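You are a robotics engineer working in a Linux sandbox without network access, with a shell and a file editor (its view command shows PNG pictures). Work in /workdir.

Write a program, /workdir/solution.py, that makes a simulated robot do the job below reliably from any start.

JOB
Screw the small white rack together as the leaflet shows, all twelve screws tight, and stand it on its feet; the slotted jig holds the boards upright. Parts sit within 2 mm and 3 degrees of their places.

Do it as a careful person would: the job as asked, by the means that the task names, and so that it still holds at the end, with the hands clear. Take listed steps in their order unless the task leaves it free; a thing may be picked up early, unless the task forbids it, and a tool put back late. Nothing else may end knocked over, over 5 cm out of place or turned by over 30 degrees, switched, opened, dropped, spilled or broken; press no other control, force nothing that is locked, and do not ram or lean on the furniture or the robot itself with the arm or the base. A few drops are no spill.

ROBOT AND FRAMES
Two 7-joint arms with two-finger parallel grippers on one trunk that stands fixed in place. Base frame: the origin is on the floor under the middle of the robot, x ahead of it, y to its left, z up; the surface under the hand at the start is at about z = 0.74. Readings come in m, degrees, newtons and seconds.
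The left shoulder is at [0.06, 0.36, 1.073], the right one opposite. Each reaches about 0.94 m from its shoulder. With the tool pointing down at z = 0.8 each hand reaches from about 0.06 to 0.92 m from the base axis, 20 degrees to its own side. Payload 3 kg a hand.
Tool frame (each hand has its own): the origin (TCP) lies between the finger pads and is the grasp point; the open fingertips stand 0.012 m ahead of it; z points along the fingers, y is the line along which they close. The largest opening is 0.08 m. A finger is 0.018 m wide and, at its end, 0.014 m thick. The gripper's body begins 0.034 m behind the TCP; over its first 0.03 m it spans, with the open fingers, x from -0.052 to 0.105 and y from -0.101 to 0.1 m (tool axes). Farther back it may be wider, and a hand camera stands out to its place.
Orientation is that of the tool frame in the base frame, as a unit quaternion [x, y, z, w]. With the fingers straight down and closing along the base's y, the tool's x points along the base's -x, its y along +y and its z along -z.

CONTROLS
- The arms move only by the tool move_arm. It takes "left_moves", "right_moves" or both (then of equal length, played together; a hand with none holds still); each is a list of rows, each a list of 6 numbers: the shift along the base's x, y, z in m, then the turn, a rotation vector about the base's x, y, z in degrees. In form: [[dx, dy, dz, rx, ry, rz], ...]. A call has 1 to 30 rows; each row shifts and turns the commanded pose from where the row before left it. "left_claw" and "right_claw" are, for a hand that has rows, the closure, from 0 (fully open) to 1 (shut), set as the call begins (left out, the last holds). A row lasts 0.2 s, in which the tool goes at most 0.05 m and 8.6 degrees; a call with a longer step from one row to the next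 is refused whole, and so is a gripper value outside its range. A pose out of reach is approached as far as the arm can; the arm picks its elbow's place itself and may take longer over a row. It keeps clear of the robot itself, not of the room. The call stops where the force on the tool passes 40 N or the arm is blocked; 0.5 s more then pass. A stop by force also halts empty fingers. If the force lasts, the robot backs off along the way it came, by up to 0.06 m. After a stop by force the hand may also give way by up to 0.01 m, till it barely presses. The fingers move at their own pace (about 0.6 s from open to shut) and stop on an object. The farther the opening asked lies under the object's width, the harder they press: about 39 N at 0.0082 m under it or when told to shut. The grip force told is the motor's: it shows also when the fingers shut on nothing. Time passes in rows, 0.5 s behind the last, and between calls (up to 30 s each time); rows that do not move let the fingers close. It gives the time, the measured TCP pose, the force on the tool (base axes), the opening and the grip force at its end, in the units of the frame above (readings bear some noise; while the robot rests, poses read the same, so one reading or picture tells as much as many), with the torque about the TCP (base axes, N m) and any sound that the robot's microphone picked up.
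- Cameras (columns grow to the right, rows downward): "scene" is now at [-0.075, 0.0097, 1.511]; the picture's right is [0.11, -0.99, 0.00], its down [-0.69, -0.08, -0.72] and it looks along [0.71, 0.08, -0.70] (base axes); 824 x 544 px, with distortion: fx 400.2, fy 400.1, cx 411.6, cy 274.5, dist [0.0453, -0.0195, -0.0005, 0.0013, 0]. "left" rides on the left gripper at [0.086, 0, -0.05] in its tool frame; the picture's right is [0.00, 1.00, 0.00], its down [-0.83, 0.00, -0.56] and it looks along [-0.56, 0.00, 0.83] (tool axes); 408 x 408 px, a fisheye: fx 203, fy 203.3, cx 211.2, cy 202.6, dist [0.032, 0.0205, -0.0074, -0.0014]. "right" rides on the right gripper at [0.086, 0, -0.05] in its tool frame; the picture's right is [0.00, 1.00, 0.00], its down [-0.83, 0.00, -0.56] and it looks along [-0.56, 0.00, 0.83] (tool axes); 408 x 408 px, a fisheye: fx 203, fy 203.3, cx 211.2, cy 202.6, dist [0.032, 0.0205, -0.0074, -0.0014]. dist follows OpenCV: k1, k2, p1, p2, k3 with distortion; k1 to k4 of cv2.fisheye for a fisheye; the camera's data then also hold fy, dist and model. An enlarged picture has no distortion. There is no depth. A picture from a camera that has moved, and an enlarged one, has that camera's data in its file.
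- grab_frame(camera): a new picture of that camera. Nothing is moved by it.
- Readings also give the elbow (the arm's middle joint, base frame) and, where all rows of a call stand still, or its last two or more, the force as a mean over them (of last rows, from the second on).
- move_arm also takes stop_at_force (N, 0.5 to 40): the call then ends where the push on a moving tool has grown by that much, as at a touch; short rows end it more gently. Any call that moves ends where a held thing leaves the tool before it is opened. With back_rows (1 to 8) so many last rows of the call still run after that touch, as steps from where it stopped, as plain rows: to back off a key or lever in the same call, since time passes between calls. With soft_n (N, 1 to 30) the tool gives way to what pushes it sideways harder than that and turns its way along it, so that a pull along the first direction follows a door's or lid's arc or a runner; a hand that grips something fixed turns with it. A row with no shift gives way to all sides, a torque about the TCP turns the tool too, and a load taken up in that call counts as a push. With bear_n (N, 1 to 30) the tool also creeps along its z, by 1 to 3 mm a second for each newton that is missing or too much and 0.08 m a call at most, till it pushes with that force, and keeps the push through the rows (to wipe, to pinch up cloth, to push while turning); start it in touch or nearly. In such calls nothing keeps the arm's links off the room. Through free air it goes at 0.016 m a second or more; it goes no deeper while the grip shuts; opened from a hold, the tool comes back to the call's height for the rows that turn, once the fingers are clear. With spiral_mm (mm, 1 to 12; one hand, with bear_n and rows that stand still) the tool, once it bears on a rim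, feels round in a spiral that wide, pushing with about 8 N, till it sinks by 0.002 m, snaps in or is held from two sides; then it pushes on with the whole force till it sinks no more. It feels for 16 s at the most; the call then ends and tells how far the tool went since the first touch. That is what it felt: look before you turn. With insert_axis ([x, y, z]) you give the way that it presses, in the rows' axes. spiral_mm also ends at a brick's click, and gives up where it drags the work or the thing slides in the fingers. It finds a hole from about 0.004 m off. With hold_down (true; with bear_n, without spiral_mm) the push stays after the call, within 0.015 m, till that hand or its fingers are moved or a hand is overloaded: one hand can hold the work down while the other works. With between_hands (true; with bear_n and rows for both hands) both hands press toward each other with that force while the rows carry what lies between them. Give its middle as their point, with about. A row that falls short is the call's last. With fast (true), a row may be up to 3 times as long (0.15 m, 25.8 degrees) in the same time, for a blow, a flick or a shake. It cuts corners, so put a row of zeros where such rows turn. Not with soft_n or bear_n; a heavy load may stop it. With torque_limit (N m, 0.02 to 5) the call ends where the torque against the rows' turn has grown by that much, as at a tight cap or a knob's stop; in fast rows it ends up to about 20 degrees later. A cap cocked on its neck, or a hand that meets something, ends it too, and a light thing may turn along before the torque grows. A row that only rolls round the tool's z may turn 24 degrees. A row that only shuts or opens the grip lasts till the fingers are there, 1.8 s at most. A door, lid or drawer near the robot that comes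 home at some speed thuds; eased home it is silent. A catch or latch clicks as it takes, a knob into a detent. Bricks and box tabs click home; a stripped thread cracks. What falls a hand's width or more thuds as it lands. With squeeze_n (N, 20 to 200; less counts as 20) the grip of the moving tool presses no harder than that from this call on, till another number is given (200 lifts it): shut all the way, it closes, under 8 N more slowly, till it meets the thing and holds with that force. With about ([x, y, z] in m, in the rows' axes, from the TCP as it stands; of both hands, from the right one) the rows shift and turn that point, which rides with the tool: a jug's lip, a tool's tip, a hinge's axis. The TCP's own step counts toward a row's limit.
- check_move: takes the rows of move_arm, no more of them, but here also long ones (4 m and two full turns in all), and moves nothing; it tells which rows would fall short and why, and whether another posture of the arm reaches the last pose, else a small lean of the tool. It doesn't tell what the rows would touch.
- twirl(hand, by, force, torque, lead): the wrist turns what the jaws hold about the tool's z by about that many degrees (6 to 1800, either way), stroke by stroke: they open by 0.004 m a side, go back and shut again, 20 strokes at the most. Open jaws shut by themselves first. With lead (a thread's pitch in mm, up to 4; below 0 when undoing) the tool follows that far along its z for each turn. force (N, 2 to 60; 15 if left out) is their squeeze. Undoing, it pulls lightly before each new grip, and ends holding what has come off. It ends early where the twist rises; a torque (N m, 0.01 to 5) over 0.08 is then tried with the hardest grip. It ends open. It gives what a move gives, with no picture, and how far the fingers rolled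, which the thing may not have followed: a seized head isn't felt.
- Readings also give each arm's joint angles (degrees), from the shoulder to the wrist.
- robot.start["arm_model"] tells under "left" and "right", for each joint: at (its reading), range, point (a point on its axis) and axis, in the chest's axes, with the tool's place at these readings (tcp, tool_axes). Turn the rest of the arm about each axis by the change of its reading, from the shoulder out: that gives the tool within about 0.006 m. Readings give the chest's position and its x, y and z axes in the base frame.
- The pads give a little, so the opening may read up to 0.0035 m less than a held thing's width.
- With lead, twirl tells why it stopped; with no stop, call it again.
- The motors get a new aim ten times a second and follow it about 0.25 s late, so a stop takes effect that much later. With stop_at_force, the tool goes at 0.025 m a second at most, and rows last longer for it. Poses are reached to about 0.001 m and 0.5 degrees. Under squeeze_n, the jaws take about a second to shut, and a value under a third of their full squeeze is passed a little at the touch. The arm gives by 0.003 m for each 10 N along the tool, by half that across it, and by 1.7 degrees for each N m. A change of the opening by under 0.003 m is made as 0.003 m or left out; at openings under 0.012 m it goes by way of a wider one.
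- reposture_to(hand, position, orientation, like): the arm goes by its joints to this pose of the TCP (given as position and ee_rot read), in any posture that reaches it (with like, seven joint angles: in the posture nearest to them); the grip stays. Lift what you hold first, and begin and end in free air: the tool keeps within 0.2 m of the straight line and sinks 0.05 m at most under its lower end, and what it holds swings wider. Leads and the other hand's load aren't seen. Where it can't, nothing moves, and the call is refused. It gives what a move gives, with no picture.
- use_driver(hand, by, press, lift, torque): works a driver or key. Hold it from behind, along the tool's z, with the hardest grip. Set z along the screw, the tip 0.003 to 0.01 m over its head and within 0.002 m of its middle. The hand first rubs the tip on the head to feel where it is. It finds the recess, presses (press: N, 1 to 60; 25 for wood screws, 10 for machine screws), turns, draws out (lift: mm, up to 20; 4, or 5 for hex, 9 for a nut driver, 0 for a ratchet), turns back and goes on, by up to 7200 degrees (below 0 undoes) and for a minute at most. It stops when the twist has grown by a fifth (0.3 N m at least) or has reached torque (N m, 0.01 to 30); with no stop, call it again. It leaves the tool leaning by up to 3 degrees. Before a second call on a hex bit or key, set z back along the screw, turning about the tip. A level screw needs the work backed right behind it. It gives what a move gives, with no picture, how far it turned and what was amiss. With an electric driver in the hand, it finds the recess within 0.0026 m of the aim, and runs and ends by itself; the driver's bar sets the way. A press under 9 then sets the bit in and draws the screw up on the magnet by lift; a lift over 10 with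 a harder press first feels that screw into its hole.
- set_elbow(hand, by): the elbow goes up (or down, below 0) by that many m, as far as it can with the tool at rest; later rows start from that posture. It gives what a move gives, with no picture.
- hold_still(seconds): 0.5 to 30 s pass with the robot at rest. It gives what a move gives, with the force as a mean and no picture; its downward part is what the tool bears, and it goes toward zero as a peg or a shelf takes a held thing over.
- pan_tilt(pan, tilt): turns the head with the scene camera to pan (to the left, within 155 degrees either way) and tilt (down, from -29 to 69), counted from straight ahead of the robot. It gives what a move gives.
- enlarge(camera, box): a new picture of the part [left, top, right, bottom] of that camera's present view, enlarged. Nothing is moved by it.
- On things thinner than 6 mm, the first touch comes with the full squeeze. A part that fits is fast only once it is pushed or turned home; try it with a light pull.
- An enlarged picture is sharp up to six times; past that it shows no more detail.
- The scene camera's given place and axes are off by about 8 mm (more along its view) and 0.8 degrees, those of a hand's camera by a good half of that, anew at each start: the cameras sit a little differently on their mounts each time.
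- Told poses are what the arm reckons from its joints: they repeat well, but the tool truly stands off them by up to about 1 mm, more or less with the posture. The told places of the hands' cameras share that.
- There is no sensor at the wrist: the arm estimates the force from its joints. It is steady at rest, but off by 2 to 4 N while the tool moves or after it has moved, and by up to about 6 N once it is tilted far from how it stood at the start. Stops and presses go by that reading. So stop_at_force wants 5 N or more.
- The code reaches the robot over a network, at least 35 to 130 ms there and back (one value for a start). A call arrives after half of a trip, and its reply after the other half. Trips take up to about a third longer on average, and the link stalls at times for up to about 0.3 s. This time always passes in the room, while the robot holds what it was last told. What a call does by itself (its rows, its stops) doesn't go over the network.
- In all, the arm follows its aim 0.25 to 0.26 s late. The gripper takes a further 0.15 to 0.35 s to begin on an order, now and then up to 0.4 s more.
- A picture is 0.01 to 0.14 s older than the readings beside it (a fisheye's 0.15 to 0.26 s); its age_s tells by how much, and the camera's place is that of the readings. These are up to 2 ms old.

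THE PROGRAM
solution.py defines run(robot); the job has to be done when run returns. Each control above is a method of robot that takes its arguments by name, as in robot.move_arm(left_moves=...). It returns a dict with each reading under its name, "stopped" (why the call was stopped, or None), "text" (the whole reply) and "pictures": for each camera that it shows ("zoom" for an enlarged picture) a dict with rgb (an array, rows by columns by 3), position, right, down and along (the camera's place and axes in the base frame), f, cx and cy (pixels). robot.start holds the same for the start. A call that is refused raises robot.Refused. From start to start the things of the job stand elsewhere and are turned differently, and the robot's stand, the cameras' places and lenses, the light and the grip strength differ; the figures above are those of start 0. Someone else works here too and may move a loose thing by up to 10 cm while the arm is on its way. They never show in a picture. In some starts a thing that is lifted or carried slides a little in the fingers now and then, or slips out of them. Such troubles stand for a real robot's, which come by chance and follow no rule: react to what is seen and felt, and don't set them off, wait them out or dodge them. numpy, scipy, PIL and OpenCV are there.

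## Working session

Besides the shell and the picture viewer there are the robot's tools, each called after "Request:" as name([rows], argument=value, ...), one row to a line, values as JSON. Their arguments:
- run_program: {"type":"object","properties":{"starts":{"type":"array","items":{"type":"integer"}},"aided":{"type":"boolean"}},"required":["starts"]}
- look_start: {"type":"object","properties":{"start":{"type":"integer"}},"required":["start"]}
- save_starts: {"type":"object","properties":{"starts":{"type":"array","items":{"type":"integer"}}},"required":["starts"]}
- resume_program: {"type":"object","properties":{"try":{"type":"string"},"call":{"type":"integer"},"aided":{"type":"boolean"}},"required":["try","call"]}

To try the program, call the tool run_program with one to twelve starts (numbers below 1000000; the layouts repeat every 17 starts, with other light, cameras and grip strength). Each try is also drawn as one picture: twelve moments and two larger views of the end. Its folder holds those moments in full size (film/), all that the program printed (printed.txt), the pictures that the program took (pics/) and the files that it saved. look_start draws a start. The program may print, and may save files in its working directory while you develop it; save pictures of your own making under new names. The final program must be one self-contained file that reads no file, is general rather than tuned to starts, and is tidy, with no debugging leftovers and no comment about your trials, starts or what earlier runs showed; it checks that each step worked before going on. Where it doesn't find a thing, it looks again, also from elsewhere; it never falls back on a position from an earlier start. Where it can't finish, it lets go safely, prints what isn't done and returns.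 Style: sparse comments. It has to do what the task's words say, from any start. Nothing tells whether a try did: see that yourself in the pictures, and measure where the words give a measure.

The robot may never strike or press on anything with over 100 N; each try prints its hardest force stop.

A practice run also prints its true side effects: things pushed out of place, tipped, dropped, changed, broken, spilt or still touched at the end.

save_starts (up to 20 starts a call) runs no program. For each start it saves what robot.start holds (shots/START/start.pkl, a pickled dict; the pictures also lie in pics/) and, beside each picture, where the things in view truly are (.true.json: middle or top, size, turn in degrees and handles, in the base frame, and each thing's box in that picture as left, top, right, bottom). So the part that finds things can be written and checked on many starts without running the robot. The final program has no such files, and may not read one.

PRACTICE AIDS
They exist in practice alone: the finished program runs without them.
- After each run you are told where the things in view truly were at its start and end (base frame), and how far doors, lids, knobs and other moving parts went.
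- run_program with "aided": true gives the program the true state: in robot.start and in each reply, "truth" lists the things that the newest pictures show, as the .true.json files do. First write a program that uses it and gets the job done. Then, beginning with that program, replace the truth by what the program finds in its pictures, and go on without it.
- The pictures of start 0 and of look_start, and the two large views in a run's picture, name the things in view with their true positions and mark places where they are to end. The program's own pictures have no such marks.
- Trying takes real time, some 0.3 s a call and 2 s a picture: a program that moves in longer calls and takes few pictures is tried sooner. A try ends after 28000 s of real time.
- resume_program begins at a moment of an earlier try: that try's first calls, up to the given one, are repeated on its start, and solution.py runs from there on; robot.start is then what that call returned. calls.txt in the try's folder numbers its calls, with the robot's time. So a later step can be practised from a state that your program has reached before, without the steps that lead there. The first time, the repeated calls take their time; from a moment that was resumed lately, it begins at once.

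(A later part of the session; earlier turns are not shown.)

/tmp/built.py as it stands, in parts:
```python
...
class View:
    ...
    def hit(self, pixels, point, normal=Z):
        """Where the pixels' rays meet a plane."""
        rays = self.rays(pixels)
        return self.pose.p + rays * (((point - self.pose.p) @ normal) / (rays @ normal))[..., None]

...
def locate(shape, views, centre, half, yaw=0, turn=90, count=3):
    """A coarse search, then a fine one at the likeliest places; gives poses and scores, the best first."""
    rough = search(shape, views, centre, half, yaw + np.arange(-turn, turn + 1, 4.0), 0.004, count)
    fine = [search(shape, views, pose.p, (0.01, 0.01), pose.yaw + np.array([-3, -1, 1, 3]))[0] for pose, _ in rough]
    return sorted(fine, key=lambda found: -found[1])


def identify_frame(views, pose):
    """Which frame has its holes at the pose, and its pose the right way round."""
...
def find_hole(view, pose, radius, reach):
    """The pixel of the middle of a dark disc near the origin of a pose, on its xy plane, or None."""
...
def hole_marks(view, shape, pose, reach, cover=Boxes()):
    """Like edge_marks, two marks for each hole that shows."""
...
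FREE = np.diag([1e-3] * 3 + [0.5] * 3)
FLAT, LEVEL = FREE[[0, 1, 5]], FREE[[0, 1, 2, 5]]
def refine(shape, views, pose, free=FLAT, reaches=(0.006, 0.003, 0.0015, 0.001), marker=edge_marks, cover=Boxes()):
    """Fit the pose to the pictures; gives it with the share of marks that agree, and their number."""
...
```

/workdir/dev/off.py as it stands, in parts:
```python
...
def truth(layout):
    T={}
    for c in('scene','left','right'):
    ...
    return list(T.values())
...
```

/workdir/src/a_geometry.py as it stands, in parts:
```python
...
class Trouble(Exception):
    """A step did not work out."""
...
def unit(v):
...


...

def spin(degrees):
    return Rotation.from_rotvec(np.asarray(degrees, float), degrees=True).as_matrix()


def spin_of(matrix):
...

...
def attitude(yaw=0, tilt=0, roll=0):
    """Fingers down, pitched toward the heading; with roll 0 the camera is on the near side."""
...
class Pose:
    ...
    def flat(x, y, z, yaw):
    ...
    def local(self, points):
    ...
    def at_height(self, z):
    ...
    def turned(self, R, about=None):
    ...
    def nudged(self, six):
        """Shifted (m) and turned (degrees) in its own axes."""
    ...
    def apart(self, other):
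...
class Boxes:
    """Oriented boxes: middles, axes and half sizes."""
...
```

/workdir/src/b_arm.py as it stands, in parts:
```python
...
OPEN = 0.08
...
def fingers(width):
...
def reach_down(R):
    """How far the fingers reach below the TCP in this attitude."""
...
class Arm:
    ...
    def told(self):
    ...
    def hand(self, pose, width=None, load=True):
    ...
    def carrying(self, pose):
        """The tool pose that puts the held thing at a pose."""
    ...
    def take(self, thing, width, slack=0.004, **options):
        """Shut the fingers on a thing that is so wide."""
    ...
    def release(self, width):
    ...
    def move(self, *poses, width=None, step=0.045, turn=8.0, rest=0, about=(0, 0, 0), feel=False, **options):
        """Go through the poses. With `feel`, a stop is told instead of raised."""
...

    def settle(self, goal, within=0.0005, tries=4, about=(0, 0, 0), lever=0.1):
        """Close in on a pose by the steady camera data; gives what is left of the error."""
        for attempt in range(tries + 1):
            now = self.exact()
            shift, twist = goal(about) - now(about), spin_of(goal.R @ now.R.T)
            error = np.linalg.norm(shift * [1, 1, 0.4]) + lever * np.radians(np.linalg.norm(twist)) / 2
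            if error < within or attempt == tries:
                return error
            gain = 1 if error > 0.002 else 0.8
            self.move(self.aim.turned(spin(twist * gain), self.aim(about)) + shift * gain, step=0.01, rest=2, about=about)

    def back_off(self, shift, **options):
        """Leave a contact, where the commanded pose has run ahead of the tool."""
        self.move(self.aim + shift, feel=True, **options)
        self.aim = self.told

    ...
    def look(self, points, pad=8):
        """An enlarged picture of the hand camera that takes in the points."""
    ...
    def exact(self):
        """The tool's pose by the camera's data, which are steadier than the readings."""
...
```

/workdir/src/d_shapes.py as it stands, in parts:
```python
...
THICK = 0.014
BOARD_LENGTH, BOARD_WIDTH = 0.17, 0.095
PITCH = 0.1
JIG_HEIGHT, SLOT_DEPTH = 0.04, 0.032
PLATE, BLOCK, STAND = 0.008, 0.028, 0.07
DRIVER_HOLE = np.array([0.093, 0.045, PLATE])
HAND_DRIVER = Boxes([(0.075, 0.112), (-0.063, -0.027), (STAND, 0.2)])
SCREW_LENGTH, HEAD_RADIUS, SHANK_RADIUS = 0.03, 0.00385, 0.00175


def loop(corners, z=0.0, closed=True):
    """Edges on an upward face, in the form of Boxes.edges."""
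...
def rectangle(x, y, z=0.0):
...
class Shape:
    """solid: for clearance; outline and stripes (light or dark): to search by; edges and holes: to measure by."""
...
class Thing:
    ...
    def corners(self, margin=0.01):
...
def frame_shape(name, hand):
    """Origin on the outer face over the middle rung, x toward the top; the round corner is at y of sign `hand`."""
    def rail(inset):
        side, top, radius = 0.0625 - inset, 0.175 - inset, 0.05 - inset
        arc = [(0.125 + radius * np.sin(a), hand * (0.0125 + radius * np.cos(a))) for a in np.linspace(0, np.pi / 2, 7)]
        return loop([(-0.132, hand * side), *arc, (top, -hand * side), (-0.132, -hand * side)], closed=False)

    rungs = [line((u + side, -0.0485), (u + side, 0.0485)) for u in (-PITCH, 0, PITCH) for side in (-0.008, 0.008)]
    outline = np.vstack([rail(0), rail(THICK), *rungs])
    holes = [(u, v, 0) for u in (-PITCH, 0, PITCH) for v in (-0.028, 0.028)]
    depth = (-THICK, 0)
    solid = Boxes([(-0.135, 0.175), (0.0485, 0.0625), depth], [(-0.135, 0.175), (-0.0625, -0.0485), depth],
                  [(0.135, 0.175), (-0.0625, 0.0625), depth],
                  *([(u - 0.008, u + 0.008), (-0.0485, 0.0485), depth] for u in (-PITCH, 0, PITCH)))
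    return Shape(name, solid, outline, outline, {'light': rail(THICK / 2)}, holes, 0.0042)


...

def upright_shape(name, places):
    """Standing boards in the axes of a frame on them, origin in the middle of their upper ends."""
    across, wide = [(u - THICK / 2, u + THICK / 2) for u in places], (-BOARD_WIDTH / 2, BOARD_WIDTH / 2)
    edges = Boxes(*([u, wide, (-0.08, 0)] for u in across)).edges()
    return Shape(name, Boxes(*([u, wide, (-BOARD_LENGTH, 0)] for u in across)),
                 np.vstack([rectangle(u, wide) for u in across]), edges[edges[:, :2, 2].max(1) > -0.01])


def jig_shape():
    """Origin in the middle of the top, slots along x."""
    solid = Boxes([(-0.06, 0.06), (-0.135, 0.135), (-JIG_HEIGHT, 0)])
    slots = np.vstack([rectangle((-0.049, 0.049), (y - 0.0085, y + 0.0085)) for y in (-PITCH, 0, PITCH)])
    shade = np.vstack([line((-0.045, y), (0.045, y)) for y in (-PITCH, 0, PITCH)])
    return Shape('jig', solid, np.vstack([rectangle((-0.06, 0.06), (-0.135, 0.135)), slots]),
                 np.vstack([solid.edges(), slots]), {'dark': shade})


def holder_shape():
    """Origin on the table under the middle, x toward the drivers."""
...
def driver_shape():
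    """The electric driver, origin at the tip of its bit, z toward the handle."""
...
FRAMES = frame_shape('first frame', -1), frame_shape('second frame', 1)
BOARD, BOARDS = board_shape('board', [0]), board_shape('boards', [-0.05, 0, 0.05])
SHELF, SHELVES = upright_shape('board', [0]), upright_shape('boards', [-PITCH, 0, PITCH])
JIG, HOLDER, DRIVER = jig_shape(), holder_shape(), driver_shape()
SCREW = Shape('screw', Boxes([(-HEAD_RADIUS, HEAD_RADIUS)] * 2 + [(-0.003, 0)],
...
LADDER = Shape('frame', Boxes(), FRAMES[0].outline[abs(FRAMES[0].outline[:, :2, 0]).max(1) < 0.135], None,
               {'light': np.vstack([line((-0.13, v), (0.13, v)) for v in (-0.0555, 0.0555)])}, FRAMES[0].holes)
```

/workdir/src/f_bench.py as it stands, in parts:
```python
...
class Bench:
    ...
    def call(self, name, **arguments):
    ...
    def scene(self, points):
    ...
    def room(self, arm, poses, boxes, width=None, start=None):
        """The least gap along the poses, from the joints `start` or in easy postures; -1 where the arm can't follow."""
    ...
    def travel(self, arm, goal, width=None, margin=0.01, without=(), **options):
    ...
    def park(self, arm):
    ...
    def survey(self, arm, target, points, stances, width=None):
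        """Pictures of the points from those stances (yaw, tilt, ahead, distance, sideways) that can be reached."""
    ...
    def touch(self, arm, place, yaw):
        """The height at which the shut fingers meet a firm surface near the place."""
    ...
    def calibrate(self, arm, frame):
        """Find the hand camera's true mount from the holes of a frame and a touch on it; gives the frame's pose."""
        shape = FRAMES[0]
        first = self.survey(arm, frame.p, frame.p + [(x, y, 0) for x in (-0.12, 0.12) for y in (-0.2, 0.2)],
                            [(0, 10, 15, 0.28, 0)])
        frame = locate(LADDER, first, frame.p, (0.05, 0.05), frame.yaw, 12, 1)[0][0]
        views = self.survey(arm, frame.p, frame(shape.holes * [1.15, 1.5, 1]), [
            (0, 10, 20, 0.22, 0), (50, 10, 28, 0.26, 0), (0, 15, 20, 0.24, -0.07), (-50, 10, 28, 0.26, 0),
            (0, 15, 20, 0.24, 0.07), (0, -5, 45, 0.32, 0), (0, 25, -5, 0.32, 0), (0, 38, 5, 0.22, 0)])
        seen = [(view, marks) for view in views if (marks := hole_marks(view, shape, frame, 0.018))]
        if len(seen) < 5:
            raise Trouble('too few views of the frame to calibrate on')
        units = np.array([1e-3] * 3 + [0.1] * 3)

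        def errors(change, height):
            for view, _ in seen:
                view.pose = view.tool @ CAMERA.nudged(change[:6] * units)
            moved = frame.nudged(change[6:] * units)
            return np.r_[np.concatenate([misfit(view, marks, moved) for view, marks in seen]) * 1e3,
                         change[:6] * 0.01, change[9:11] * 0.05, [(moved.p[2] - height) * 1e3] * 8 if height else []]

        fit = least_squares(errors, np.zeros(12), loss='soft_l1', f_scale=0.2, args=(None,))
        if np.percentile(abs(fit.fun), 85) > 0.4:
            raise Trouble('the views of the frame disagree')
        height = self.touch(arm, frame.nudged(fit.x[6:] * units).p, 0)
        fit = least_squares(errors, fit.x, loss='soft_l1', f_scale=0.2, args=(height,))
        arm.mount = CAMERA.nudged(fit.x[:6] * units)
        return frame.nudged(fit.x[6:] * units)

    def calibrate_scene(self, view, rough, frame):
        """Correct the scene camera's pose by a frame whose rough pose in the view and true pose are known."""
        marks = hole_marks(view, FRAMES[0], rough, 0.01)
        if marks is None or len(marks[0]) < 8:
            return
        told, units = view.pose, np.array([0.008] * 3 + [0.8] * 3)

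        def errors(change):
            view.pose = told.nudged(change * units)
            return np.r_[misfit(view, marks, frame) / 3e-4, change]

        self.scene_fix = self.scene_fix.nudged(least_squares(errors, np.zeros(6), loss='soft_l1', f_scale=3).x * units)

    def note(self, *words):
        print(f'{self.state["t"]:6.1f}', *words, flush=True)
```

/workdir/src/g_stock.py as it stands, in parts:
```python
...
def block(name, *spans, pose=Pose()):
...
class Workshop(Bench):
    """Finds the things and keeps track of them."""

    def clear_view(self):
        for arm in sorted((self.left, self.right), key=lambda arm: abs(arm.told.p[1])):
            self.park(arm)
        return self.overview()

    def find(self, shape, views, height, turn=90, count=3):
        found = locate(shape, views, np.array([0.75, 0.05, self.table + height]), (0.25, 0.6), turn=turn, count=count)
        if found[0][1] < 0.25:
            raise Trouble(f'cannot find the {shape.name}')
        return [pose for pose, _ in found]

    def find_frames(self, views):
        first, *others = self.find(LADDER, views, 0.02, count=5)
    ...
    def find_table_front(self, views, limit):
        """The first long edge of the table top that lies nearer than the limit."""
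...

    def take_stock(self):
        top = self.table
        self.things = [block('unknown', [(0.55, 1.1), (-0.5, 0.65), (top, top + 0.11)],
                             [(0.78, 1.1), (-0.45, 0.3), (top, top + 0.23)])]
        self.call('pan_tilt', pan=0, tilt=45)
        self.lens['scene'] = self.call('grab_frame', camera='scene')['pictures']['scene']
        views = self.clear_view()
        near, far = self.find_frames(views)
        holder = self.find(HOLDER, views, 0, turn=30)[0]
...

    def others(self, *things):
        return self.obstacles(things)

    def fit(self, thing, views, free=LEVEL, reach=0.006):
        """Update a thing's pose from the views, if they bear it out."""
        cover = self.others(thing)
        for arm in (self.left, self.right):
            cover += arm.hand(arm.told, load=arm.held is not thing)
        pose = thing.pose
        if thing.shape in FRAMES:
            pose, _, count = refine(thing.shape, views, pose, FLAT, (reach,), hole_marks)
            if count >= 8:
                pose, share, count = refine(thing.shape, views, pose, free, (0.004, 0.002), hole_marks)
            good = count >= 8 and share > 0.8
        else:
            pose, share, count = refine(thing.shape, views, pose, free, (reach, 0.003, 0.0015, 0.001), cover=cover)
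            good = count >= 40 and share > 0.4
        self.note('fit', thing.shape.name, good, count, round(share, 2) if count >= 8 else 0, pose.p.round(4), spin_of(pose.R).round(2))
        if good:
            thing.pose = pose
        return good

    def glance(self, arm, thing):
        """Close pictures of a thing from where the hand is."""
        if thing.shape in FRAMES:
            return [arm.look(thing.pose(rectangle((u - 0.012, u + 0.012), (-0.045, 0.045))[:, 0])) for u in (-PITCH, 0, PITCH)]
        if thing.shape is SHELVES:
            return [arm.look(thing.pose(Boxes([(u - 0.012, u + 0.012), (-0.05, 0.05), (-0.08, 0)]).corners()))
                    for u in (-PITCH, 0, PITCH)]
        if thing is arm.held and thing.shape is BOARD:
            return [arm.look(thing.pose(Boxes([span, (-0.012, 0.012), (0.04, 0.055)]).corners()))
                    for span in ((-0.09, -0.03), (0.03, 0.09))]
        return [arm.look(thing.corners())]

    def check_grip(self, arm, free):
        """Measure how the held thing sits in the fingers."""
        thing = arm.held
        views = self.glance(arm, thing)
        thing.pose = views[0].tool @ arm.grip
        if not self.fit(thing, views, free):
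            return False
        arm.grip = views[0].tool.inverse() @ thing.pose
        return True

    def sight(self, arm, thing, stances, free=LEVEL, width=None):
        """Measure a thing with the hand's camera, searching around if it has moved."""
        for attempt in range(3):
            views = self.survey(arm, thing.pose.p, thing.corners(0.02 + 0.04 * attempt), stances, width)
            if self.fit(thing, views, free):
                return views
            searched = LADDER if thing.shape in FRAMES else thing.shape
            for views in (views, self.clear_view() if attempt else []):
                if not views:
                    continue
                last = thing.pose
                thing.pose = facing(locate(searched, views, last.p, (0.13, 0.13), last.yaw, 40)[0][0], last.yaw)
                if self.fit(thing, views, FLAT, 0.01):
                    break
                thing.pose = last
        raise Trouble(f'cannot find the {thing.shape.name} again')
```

```bash
cd /workdir; python - <<'EOF'
import re
def sub(f,a,b,cnt=1):
    s=open(f).read(); assert a in s,(f,a[:50]); open(f,'w').write(s.replace(a,b,cnt))
def cut(f,a,b,new):
    s=open(f).read(); i=s.index(a); k=s.index(b,i) if b else len(s); open(f,'w').write(s[:i]+new+s[k:])

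cut('src/b_arm.py','    def settle(self','    def back_off','''    def settle(self, goal, about=(0, 0, 0), tries=2):
        """Close in on a pose by the steady camera data; the arm goes in steps of 1 mm and half a degree."""
        for _ in range(tries):
            now = self.exact()
            twist = whole_steps(spin_of(goal.R @ now.R.T), 0.5)
            shift = whole_steps(goal(about) - now.turned(spin(twist))(about), 0.001)
            if not twist.any() and not shift.any():
                return
            self.move(self.aim.turned(spin(twist)) + shift, step=0.01, rest=2)

''')
sub('src/a_geometry.py','def spin(degrees)','''def whole_steps(values, step):
    return np.round(values / step - 0.05 * np.sign(values)) * step


def spin(degrees)''')

sub('src/d_shapes.py',"SCREW_LENGTH, HEAD_RADIUS, SHANK_RADIUS = 0.03, 0.00385, 0.00175\n",
"""SCREW_LENGTH, HEAD_RADIUS, SHANK_RADIUS = 0.03, 0.00385, 0.00175
COUNTERSINK, PILOT = 0.0042, 0.0015
HOLES = np.array([(u, v, 0) for u in (-PITCH, 0, PITCH) for v in (-0.028, 0.028)])
""")
sub('src/d_shapes.py',"    holes = [(u, v, 0) for u in (-PITCH, 0, PITCH) for v in (-0.028, 0.028)]\n","")
sub('src/d_shapes.py',"{'light': rail(THICK / 2)}, holes, 0.0042)","{'light': rail(THICK / 2)}, HOLES, COUNTERSINK)")
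cut('src/d_shapes.py','def upright_shape','def jig_shape','''def shelves_shape():
    """The standing boards in the axes of a frame on them, origin in the middle of their upper ends."""
    across, wide = [(u - THICK / 2, u + THICK / 2) for u in (-PITCH, 0, PITCH)], (-BOARD_WIDTH / 2, BOARD_WIDTH / 2)
    edges = Boxes(*([u, wide, (-0.08, 0)] for u in across)).edges()
    shape = Shape('boards', Boxes(*([u, wide, (-BOARD_LENGTH, 0)] for u in across)),
                  np.vstack([rectangle(u, wide) for u in across]), edges[edges[:, :2, 2].max(1) > -0.01])
    shape.holes, shape.radius = HOLES, PILOT
    return shape


''')
sub('src/d_shapes.py',"SHELF, SHELVES = upright_shape('board', [0]), upright_shape('boards', [-PITCH, 0, PITCH])\nJIG, HOLDER, DRIVER = jig_shape(), holder_shape(), driver_shape()",
"SHELVES, JIG, HOLDER, DRIVER = shelves_shape(), jig_shape(), holder_shape(), driver_shape()")
sub('src/d_shapes.py',"for v in (-0.0555, 0.0555)])}, FRAMES[0].holes)","for v in (-0.0555, 0.0555)])}, HOLES)")

cut('src/f_bench.py','        """Find the hand camera\'s true mount','        seen = [(view, marks)','''        """Find the hand camera's true mount from the holes of a frame and a touch on it; gives the frame's pose."""
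        shape = FRAMES[0]
        first = self.survey(arm, frame.p, frame.p + [(x, y, 0) for x in (-0.15, 0.15) for y in (-0.22, 0.22)],
                            [(0, 10, 15, 0.28, 0)])
        frame = locate(LADDER, first, frame.p, (0.11, 0.11), frame.yaw, 32)[0][0]
        views = self.survey(arm, frame.p, frame(HOLES * [1.15, 1.5, 1]), [
            (0, 10, 20, 0.22, 0), (50, 10, 28, 0.26, 0), (0, 15, 20, 0.24, -0.07), (-50, 10, 28, 0.26, 0),
            (0, 15, 20, 0.24, 0.07), (0, -5, 45, 0.32, 0), (0, 25, -5, 0.32, 0), (0, 38, 5, 0.22, 0)])
''')
sub('src/f_bench.py',"""        height = self.touch(arm, frame.nudged(fit.x[6:] * units).p, 0)
""","""        middle = frame.nudged(fit.x[6:] * units).p
        height = self.touch(arm, middle, 0)
        self.note('touch', (height - middle[2]) * 1e3)
        if abs(height - middle[2]) > 0.007:
            raise Trouble('the frame is not where it was')
""")
cut('src/f_bench.py','    def calibrate_scene','        if marks is None','''    def calibrate_scene(self, frame):
        """Correct the scene camera's pose by a frame whose true pose is known."""
        view = self.scene(frame(HOLES * 1.6))
        marks = hole_marks(view, FRAMES[0], locate(LADDER, [view], frame.p, (0.04, 0.04), frame.yaw, 8, 1)[0][0], 0.01)
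''')
sub('src/f_bench.py',"    def note(self",'''    def persist(self, step, *arguments, tries=4):
        """Do a step, and after a trouble do it again from where things are."""
        for attempt in range(1, tries + 1):
            try:
                return step(*arguments)
            except Trouble as trouble:
                if attempt == tries:
                    raise
                self.note(f'{trouble}; trying again')

    def note(self''')

cut('src/g_stock.py','    def take_stock','    def others','''    def calibrate_arm(self, arm):
        top = self.table
        self.things = [block('unknown', [(0.55, 1.1), (-0.5, 0.65), (top, top + 0.11)],
                             [(0.78, 1.1), (-0.45, 0.3), (top, top + 0.23)])]
        views = self.clear_view()
        near, far = self.find_frames(views)
        holder = self.find(HOLDER, views, 0, turn=30)[0]
        self.things = [block('unknown', [(0.5, 1.1), (-0.6, 0.65), (top, top + 0.015)],
                             [(near.p[0] + 0.05, 1.1), (-0.6, 0.65), (top, top + 0.045)],
                             [(0.55, 1.1), (far.p[1] + 0.05, 0.7), (top, top + 0.11)],
                             [(holder.p[0] + 0.04, 1.1), (-0.7, holder.p[1] + 0.1), (top, top + 0.23)])]
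        frame = self.calibrate(arm, near)
        self.park(arm)
        return frame

    def calibrate_cameras(self):
        self.call('pan_tilt', pan=0, tilt=45)
        self.lens['scene'] = self.call('grab_frame', camera='scene')['pictures']['scene']
        poses = [self.persist(self.calibrate_arm, arm) for arm in (self.left, self.right)]
        self.table = np.mean([pose.p[2] for pose in poses]) - THICK
        self.calibrate_scene(poses[1])

    def take_stock(self):
        views, top = self.clear_view(), self.table
        self.frames = [Thing(shape, pose.at_height(top + height))
                       for shape, pose, height in zip(FRAMES, self.find_frames(views), (THICK, CLEATS + THICK))]
        self.jig = Thing(JIG, self.find(JIG, views, JIG_HEIGHT)[0])
        self.holder = Thing(HOLDER, self.find(HOLDER, views, 0, turn=30)[0])
        self.driver = Thing(DRIVER, self.holder.pose @ Pose(DRIVER_HOLE))
        self.hand_driver = Thing(Shape('hand driver', HAND_DRIVER), self.holder.pose)
        boards = self.find(BOARDS, views, 0.008 + BOARD_WIDTH / 2)[0]
        self.boards = [Thing(BOARD, boards @ Pose(Y * y)) for y in (-0.05, 0, 0.05)]
        self.table_front = self.find_table_front(views, min(thing.corners(0)[:, 0].min()
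                                                            for thing in (self.holder, self.jig)) - 0.02)
        insert = block('insert', [(-0.15, 0.15), (-0.24, 0.1), (-0.056, -0.047)], pose=boards)
        behind = self.jig.corners(0)[:, 0].max()
        self.things = [*self.frames, self.jig, self.holder, self.driver, self.hand_driver, *self.boards, insert,
                       block('leaflet', [(behind + 0.01, 1.2), (-0.3, 0.35), (top, top + 0.27)])]
        middle = (self.holder.corners(0)[:, 1].max() + insert.corners(0)[:, 1].min()) / 2
        self.work_place = Pose((self.table_front + 0.085, middle + 0.02, top + JIG_HEIGHT))

''')
cut('src/g_stock.py','    def fit(self','    def check_grip','''    def fit(self, thing, views, free=LEVEL, reach=0.006):
        """Update a thing's pose from the views, if they bear it out. Holes count before edges."""
        shape, pose, cover = thing.shape, thing.pose, self.others(thing)
        for arm in (self.left, self.right):
            cover += arm.hand(arm.told, load=arm.held is not thing)
        good, by_edges = False, shape not in FRAMES or self.loose
        if by_edges:
            pose, share, count = refine(shape, views, pose, free, (reach, 0.003, 0.0015, 0.001), cover=cover)
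            good = count >= 40 and share > 0.4
            self.note('edges', shape.name, good, count, round(share, 2), pose.p.round(4), spin_of(pose.R).round(2))
        if len(shape.holes) and not (shape in FRAMES and by_edges):
            rough = pose if good else refine(shape, views, thing.pose, FLAT, (reach,), hole_marks)[0]
            fine, share, count = refine(shape, views, rough, free, (0.003, 0.002), hole_marks)
            self.note('holes', shape.name, count, round(share, 2), fine.p.round(4), spin_of(fine.R).round(2))
            if count >= 8 and share > 0.7:
                good, pose = True, fine
        if good:
            thing.pose = pose
        return good

    def glance(self, arm, thing):
        """Close pictures of a thing from where the hand is."""
        if thing.shape in (*FRAMES, SHELVES):
            return [arm.look(thing.pose(rectangle((u - 0.014, u + 0.014), (-0.055, 0.055))[:, 0])) for u in (-PITCH, 0, PITCH)]
        if thing is arm.held and thing.shape is BOARD:
            return [arm.look(thing.pose(Boxes([span, (-0.012, 0.012), (0.04, 0.055)]).corners()))
                    for span in ((-0.09, -0.03), (0.03, 0.09))]
        return [arm.look(thing.corners())]

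''')
sub('src/g_stock.py','''    """Finds the things and keeps track of them."""

''','''    """Finds the things and keeps track of them."""

    def __init__(self, robot):
        super().__init__(robot)
        self.loose, self.tight = [], []

''')
sub('src/g_stock.py',"thing.corners(0.02 + 0.04 * attempt)","thing.corners(0.02 + 0.05 * attempt)")
sub('src/d_shapes.py',"JIG_HEIGHT, SLOT_DEPTH = 0.04, 0.032\n","JIG_HEIGHT, SLOT_DEPTH = 0.04, 0.032\nCLEATS = 0.018\n")
EOF
cat > src/h_parts.py <<'EOF'


# ---------------------------------------------------------------- frames, jig and boards

def frame_grips():
    """Tool poses on a lying frame with the width they meet, the best first."""
    places = [(0, 0, 90, 0.016), (0.04, 0.0555, 0, THICK), (0.04, -0.0555, 0, THICK)]
    for (u, v, yaw, width), tilt, side, roll in itertools.product(places, (10, 25, 35), (0, 180), (0, 180)):
        R = attitude(yaw + side, tilt, roll)
        yield Pose((u, v, reach_down(R) - 0.012), R), width


BOARD_GRIP = Pose((-0.01, 0, BOARD_WIDTH / 2 - 0.013), attitude(0, 10))
UPRIGHT = spin(Y * 90) @ spin(X * 180)
FROM_ABOVE = [(0, 15, 10, 0.26, 0)]


class Joiner(Workshop):
    """Handles the frames, the jig and the boards."""

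    def choose(self, arm, thing, grips, goals):
        """A grip that serves both where the thing is and at one of the goals."""
        boxes = self.others(thing)
        for (grip, width), goal in itertools.product(grips, goals):
            if all(self.room(arm, [pose @ grip + Z * 0.04, pose @ grip], boxes, width + 0.014) > 0.001
                   for pose in (thing.pose, goal)):
                return grip, width, goal
        raise Trouble(f'no grip on the {thing.shape.name} is within reach')

    def grasp(self, arm, thing, grip, width, hover=0.04, free=LEVEL):
        """Hover over the grip, look once more, go down and shut the fingers."""
        self.travel(arm, thing.pose @ grip + Z * hover, width=width + 0.014, rest=2)
        before = thing.pose
        if not self.fit(thing, self.glance(arm, thing), free) or before.apart(thing.pose)[0] > 0.01:
            raise Trouble(f'the {thing.shape.name} is not where it was')
        goal = thing.pose @ grip
        arm.move(goal + Z * 0.014, step=0.02)
        arm.move(goal, step=0.005, stop_at_force=12)
        arm.take(thing, width)

    def set_down(self, arm, goal, width, hover=0.03):
        tool = arm.carrying(goal)
        self.travel(arm, tool + Z * hover)
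        arm.move(tool + Z * 0.008, step=0.015)
        arm.move(tool - Z * 0.002, step=0.003, feel=True, stop_at_force=8)
        arm.release(width)
        arm.back_off(Z * 0.04)

    def inspect_frame(self, frame):
        """Measure a frame and see which way its round corner lies."""
        self.sight(self.left, frame, FROM_ABOVE, FREE)
        ends = [self.left.look(frame.pose(rectangle((u - 0.05, u + 0.05), (-0.08, 0.08))[:, 0])) for u in (-0.145, 0.145)]
        frame.shape, frame.pose = identify_frame(ends, frame.pose)

    def clear_work_place(self):
        """Lay the first frame on the second."""
        arm, (first, second) = self.left, self.frames
        for frame in (second, first):
            self.inspect_frame(frame)
        if first.shape is second.shape:
            raise Trouble('the frames do not look like a pair')
        goals = [second.pose @ Pose((0.02, 0, THICK), spin(Z * turn)) @ Pose(-X * 0.02) for turn in (0, 180)]
        grip, width, goal = self.choose(arm, first, frame_grips(), goals)
        self.grasp(arm, first, grip, width)
        arm.move(arm.aim + Z * 0.03, step=0.015)
        self.set_down(arm, goal, width + 0.014)

    def fetch_jig(self):
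        """Drag the jig to the work place with the open fingertips on its top."""
        arm, jig, goal = self.left, self.jig, self.work_place
        for attempt in range(4):
            self.sight(arm, jig, [(0, 25, 5, 0.26, 0)], FLAT, OPEN)
            self.jig_home = self.jig_home or jig.pose
            distance, angle = jig.pose.apart(goal)
            if distance < 0.012 and angle < 5:
                return
            R = attitude(0, 30)
            grip = Pose((-0.01, 0, reach_down(R)), R)
            self.travel(arm, jig.pose @ grip + Z * 0.025)
            arm.move(jig.pose @ grip, step=0.008)
            press = dict(bear_n=26, insert_axis=[0, 0, -1], feel=True)
            arm.move(rest=4, **press)
            arm.move(goal @ grip + unit(goal.p - jig.pose.p) * 0.005, step=0.008, turn=1.5, **press)
            arm.back_off(Z * 0.04)
            jig.pose = goal
        raise Trouble('the jig does not slide')

    def in_slot(self, slot):
        return self.jig.pose @ Pose((0, slot * PITCH, BOARD_LENGTH / 2 - SLOT_DEPTH), UPRIGHT)

    def insert_board(self, board, slot):
        arm, foot = self.left, X * BOARD_LENGTH / 2
        self.sight(arm, board, FROM_ABOVE, FLAT)
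        self.grasp(arm, board, BOARD_GRIP, THICK, free=FLAT)
        arm.move(arm.aim + Z * 0.045, step=0.015)
        self.travel(arm, arm.carrying(self.in_slot(slot)) + Z * (SLOT_DEPTH + 0.008), rest=2)
        for _ in range(4):
            if not self.fit(self.jig, self.glance(arm, self.jig), FLAT):
                raise Trouble('the jig is not where it was')
            self.check_grip(arm, FREE[[0, 2, 4]])
            seat = arm.carrying(self.in_slot(slot))
            arm.settle(seat + Z * (SLOT_DEPTH + 0.004), arm.grip(foot))
            arm.move(arm.aim - Z * (SLOT_DEPTH + 0.007), step=0.005, feel=True, stop_at_force=8)
            self.note('left', arm.told.p - seat.p)
            if arm.told.p[2] > seat.p[2] + 0.003:
                arm.move(rest=3, feel=True, bear_n=10, spiral_mm=3, insert_axis=[0, 0, -1])
                self.note('spiral', arm.told.p - seat.p)
            if arm.told.p[2] < seat.p[2] + 0.003:
                break
            arm.back_off(Z * (seat.p[2] + SLOT_DEPTH + 0.008 - arm.told.p[2]), step=0.008, rest=2)
        else:
            raise Trouble('the board does not go into its slot')
        arm.release(0.034)
        arm.back_off(self.jig.pose.R @ [-0.05, 0, 0.01], step=0.02)
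        board.pose = self.in_slot(slot)

    def stand_boards(self):
        for board, slot in zip(self.boards, (-1, 0, 1)):
            self.persist(self.insert_board, board, slot)
        self.shelves = Thing(SHELVES, self.jig.pose @ Pose.flat(0, 0, BOARD_LENGTH - SLOT_DEPTH, 90))
        self.things = [thing for thing in self.things if thing not in self.boards] + [self.shelves]

    def find_holes(self, thing):
        """Where the six holes of the standing boards or of a frame on them are, seen from close above."""
        arm = self.left
        self.sight(arm, thing, [(0, 15, -3, 0.17, 0)], FLAT, OPEN)
        views = self.glance(arm, thing)
        if not self.fit(thing, views):
            raise Trouble(f'cannot measure the {thing.shape.name}')
        places = thing.pose(HOLES)
        for k, place in enumerate(places):
            pixel = find_hole(views[k // 2], Pose(place), thing.shape.radius, 0.002)
            if pixel is not None:
                places[k] = views[k // 2].hit(pixel, place)
        self.note('holes at', (thing.pose.local(places) - HOLES)[:, :2].ravel() * 1e3)
        return places

    def lay_frame(self, frame):
        """Lay the frame on the boards with its holes over their pilot holes."""
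        arm, shelves = self.left, self.shelves
        pilots = self.find_holes(shelves)
        self.sight(arm, frame, FROM_ABOVE, FREE)
        goal = shelves.pose + Z * THICK
        for attempt in range(3):
            grip, width, _ = self.choose(arm, frame, frame_grips(), [goal])
            self.grasp(arm, frame, grip, width, free=FREE)
            arm.move(arm.aim + Z * (0.004 if attempt else 0.03), step=0.004 if attempt else 0.015, rest=2)
            if not attempt:
                self.travel(arm, arm.carrying(goal) + Z * 0.02, rest=2)
            self.check_grip(arm, FREE)
            arm.move(arm.carrying(goal) + Z * 0.003, step=0.008, rest=2)
            arm.settle(arm.carrying(goal) + Z * 0.003, arm.grip.p, 3)
            arm.move(arm.aim - Z * 0.003, step=0.002, rest=1)
            arm.release(width + 0.012)
            arm.back_off(Z * 0.03, step=0.01)
            frame.pose = goal
            self.misses = (pilots - self.find_holes(frame)) * [1, 1, 0]
            self.note('misses', self.misses[:, :2].ravel() * 1e3)
            if np.linalg.norm((goal(HOLES) - frame.pose(HOLES))[:, :2], axis=1).max() < 0.0011:
                break
        self.frame, self.loose, self.tight = frame, [], []
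EOF
python - <<'EOF'
s=open('/workdir/src/g_stock.py').read()
s=s.replace("        self.loose, self.tight = [], []\n","        self.loose, self.tight, self.jig_home = [], [], None\n")
open('/workdir/src/g_stock.py','w').write(s)
EOF
cat > /tmp/t.py <<'EOF'
exec(open('dev/off.py').read())
for L in range(17):
    T=truth(L); d={}
    for t in T: d.setdefault(t['name'],[]).append(t['centre'])
    h=np.array(d['screw holder'][0]); S=np.array(d.get('black screw',[]))
    print(L,h[:2],'insert',d.get('shelf board insert',[None])[0],'jig',d.get('slotted jig',[None])[0],len(S))
EOF
python /tmp/t.py
```

```text
0 [ 0.73 -0.2 ] insert [0.74, 0.434, 0.755] jig [0.81, 0.103, 0.76] 0Traceback (most recent call last):
  File "/tmp/t.py", line 5, in <module>
    h=np.array(d['screw holder'][0]); S=np.array(d.get('black screw',[]))
               ~^^^^^^^^^^^^^^^^
KeyError: 'screw holder'
```

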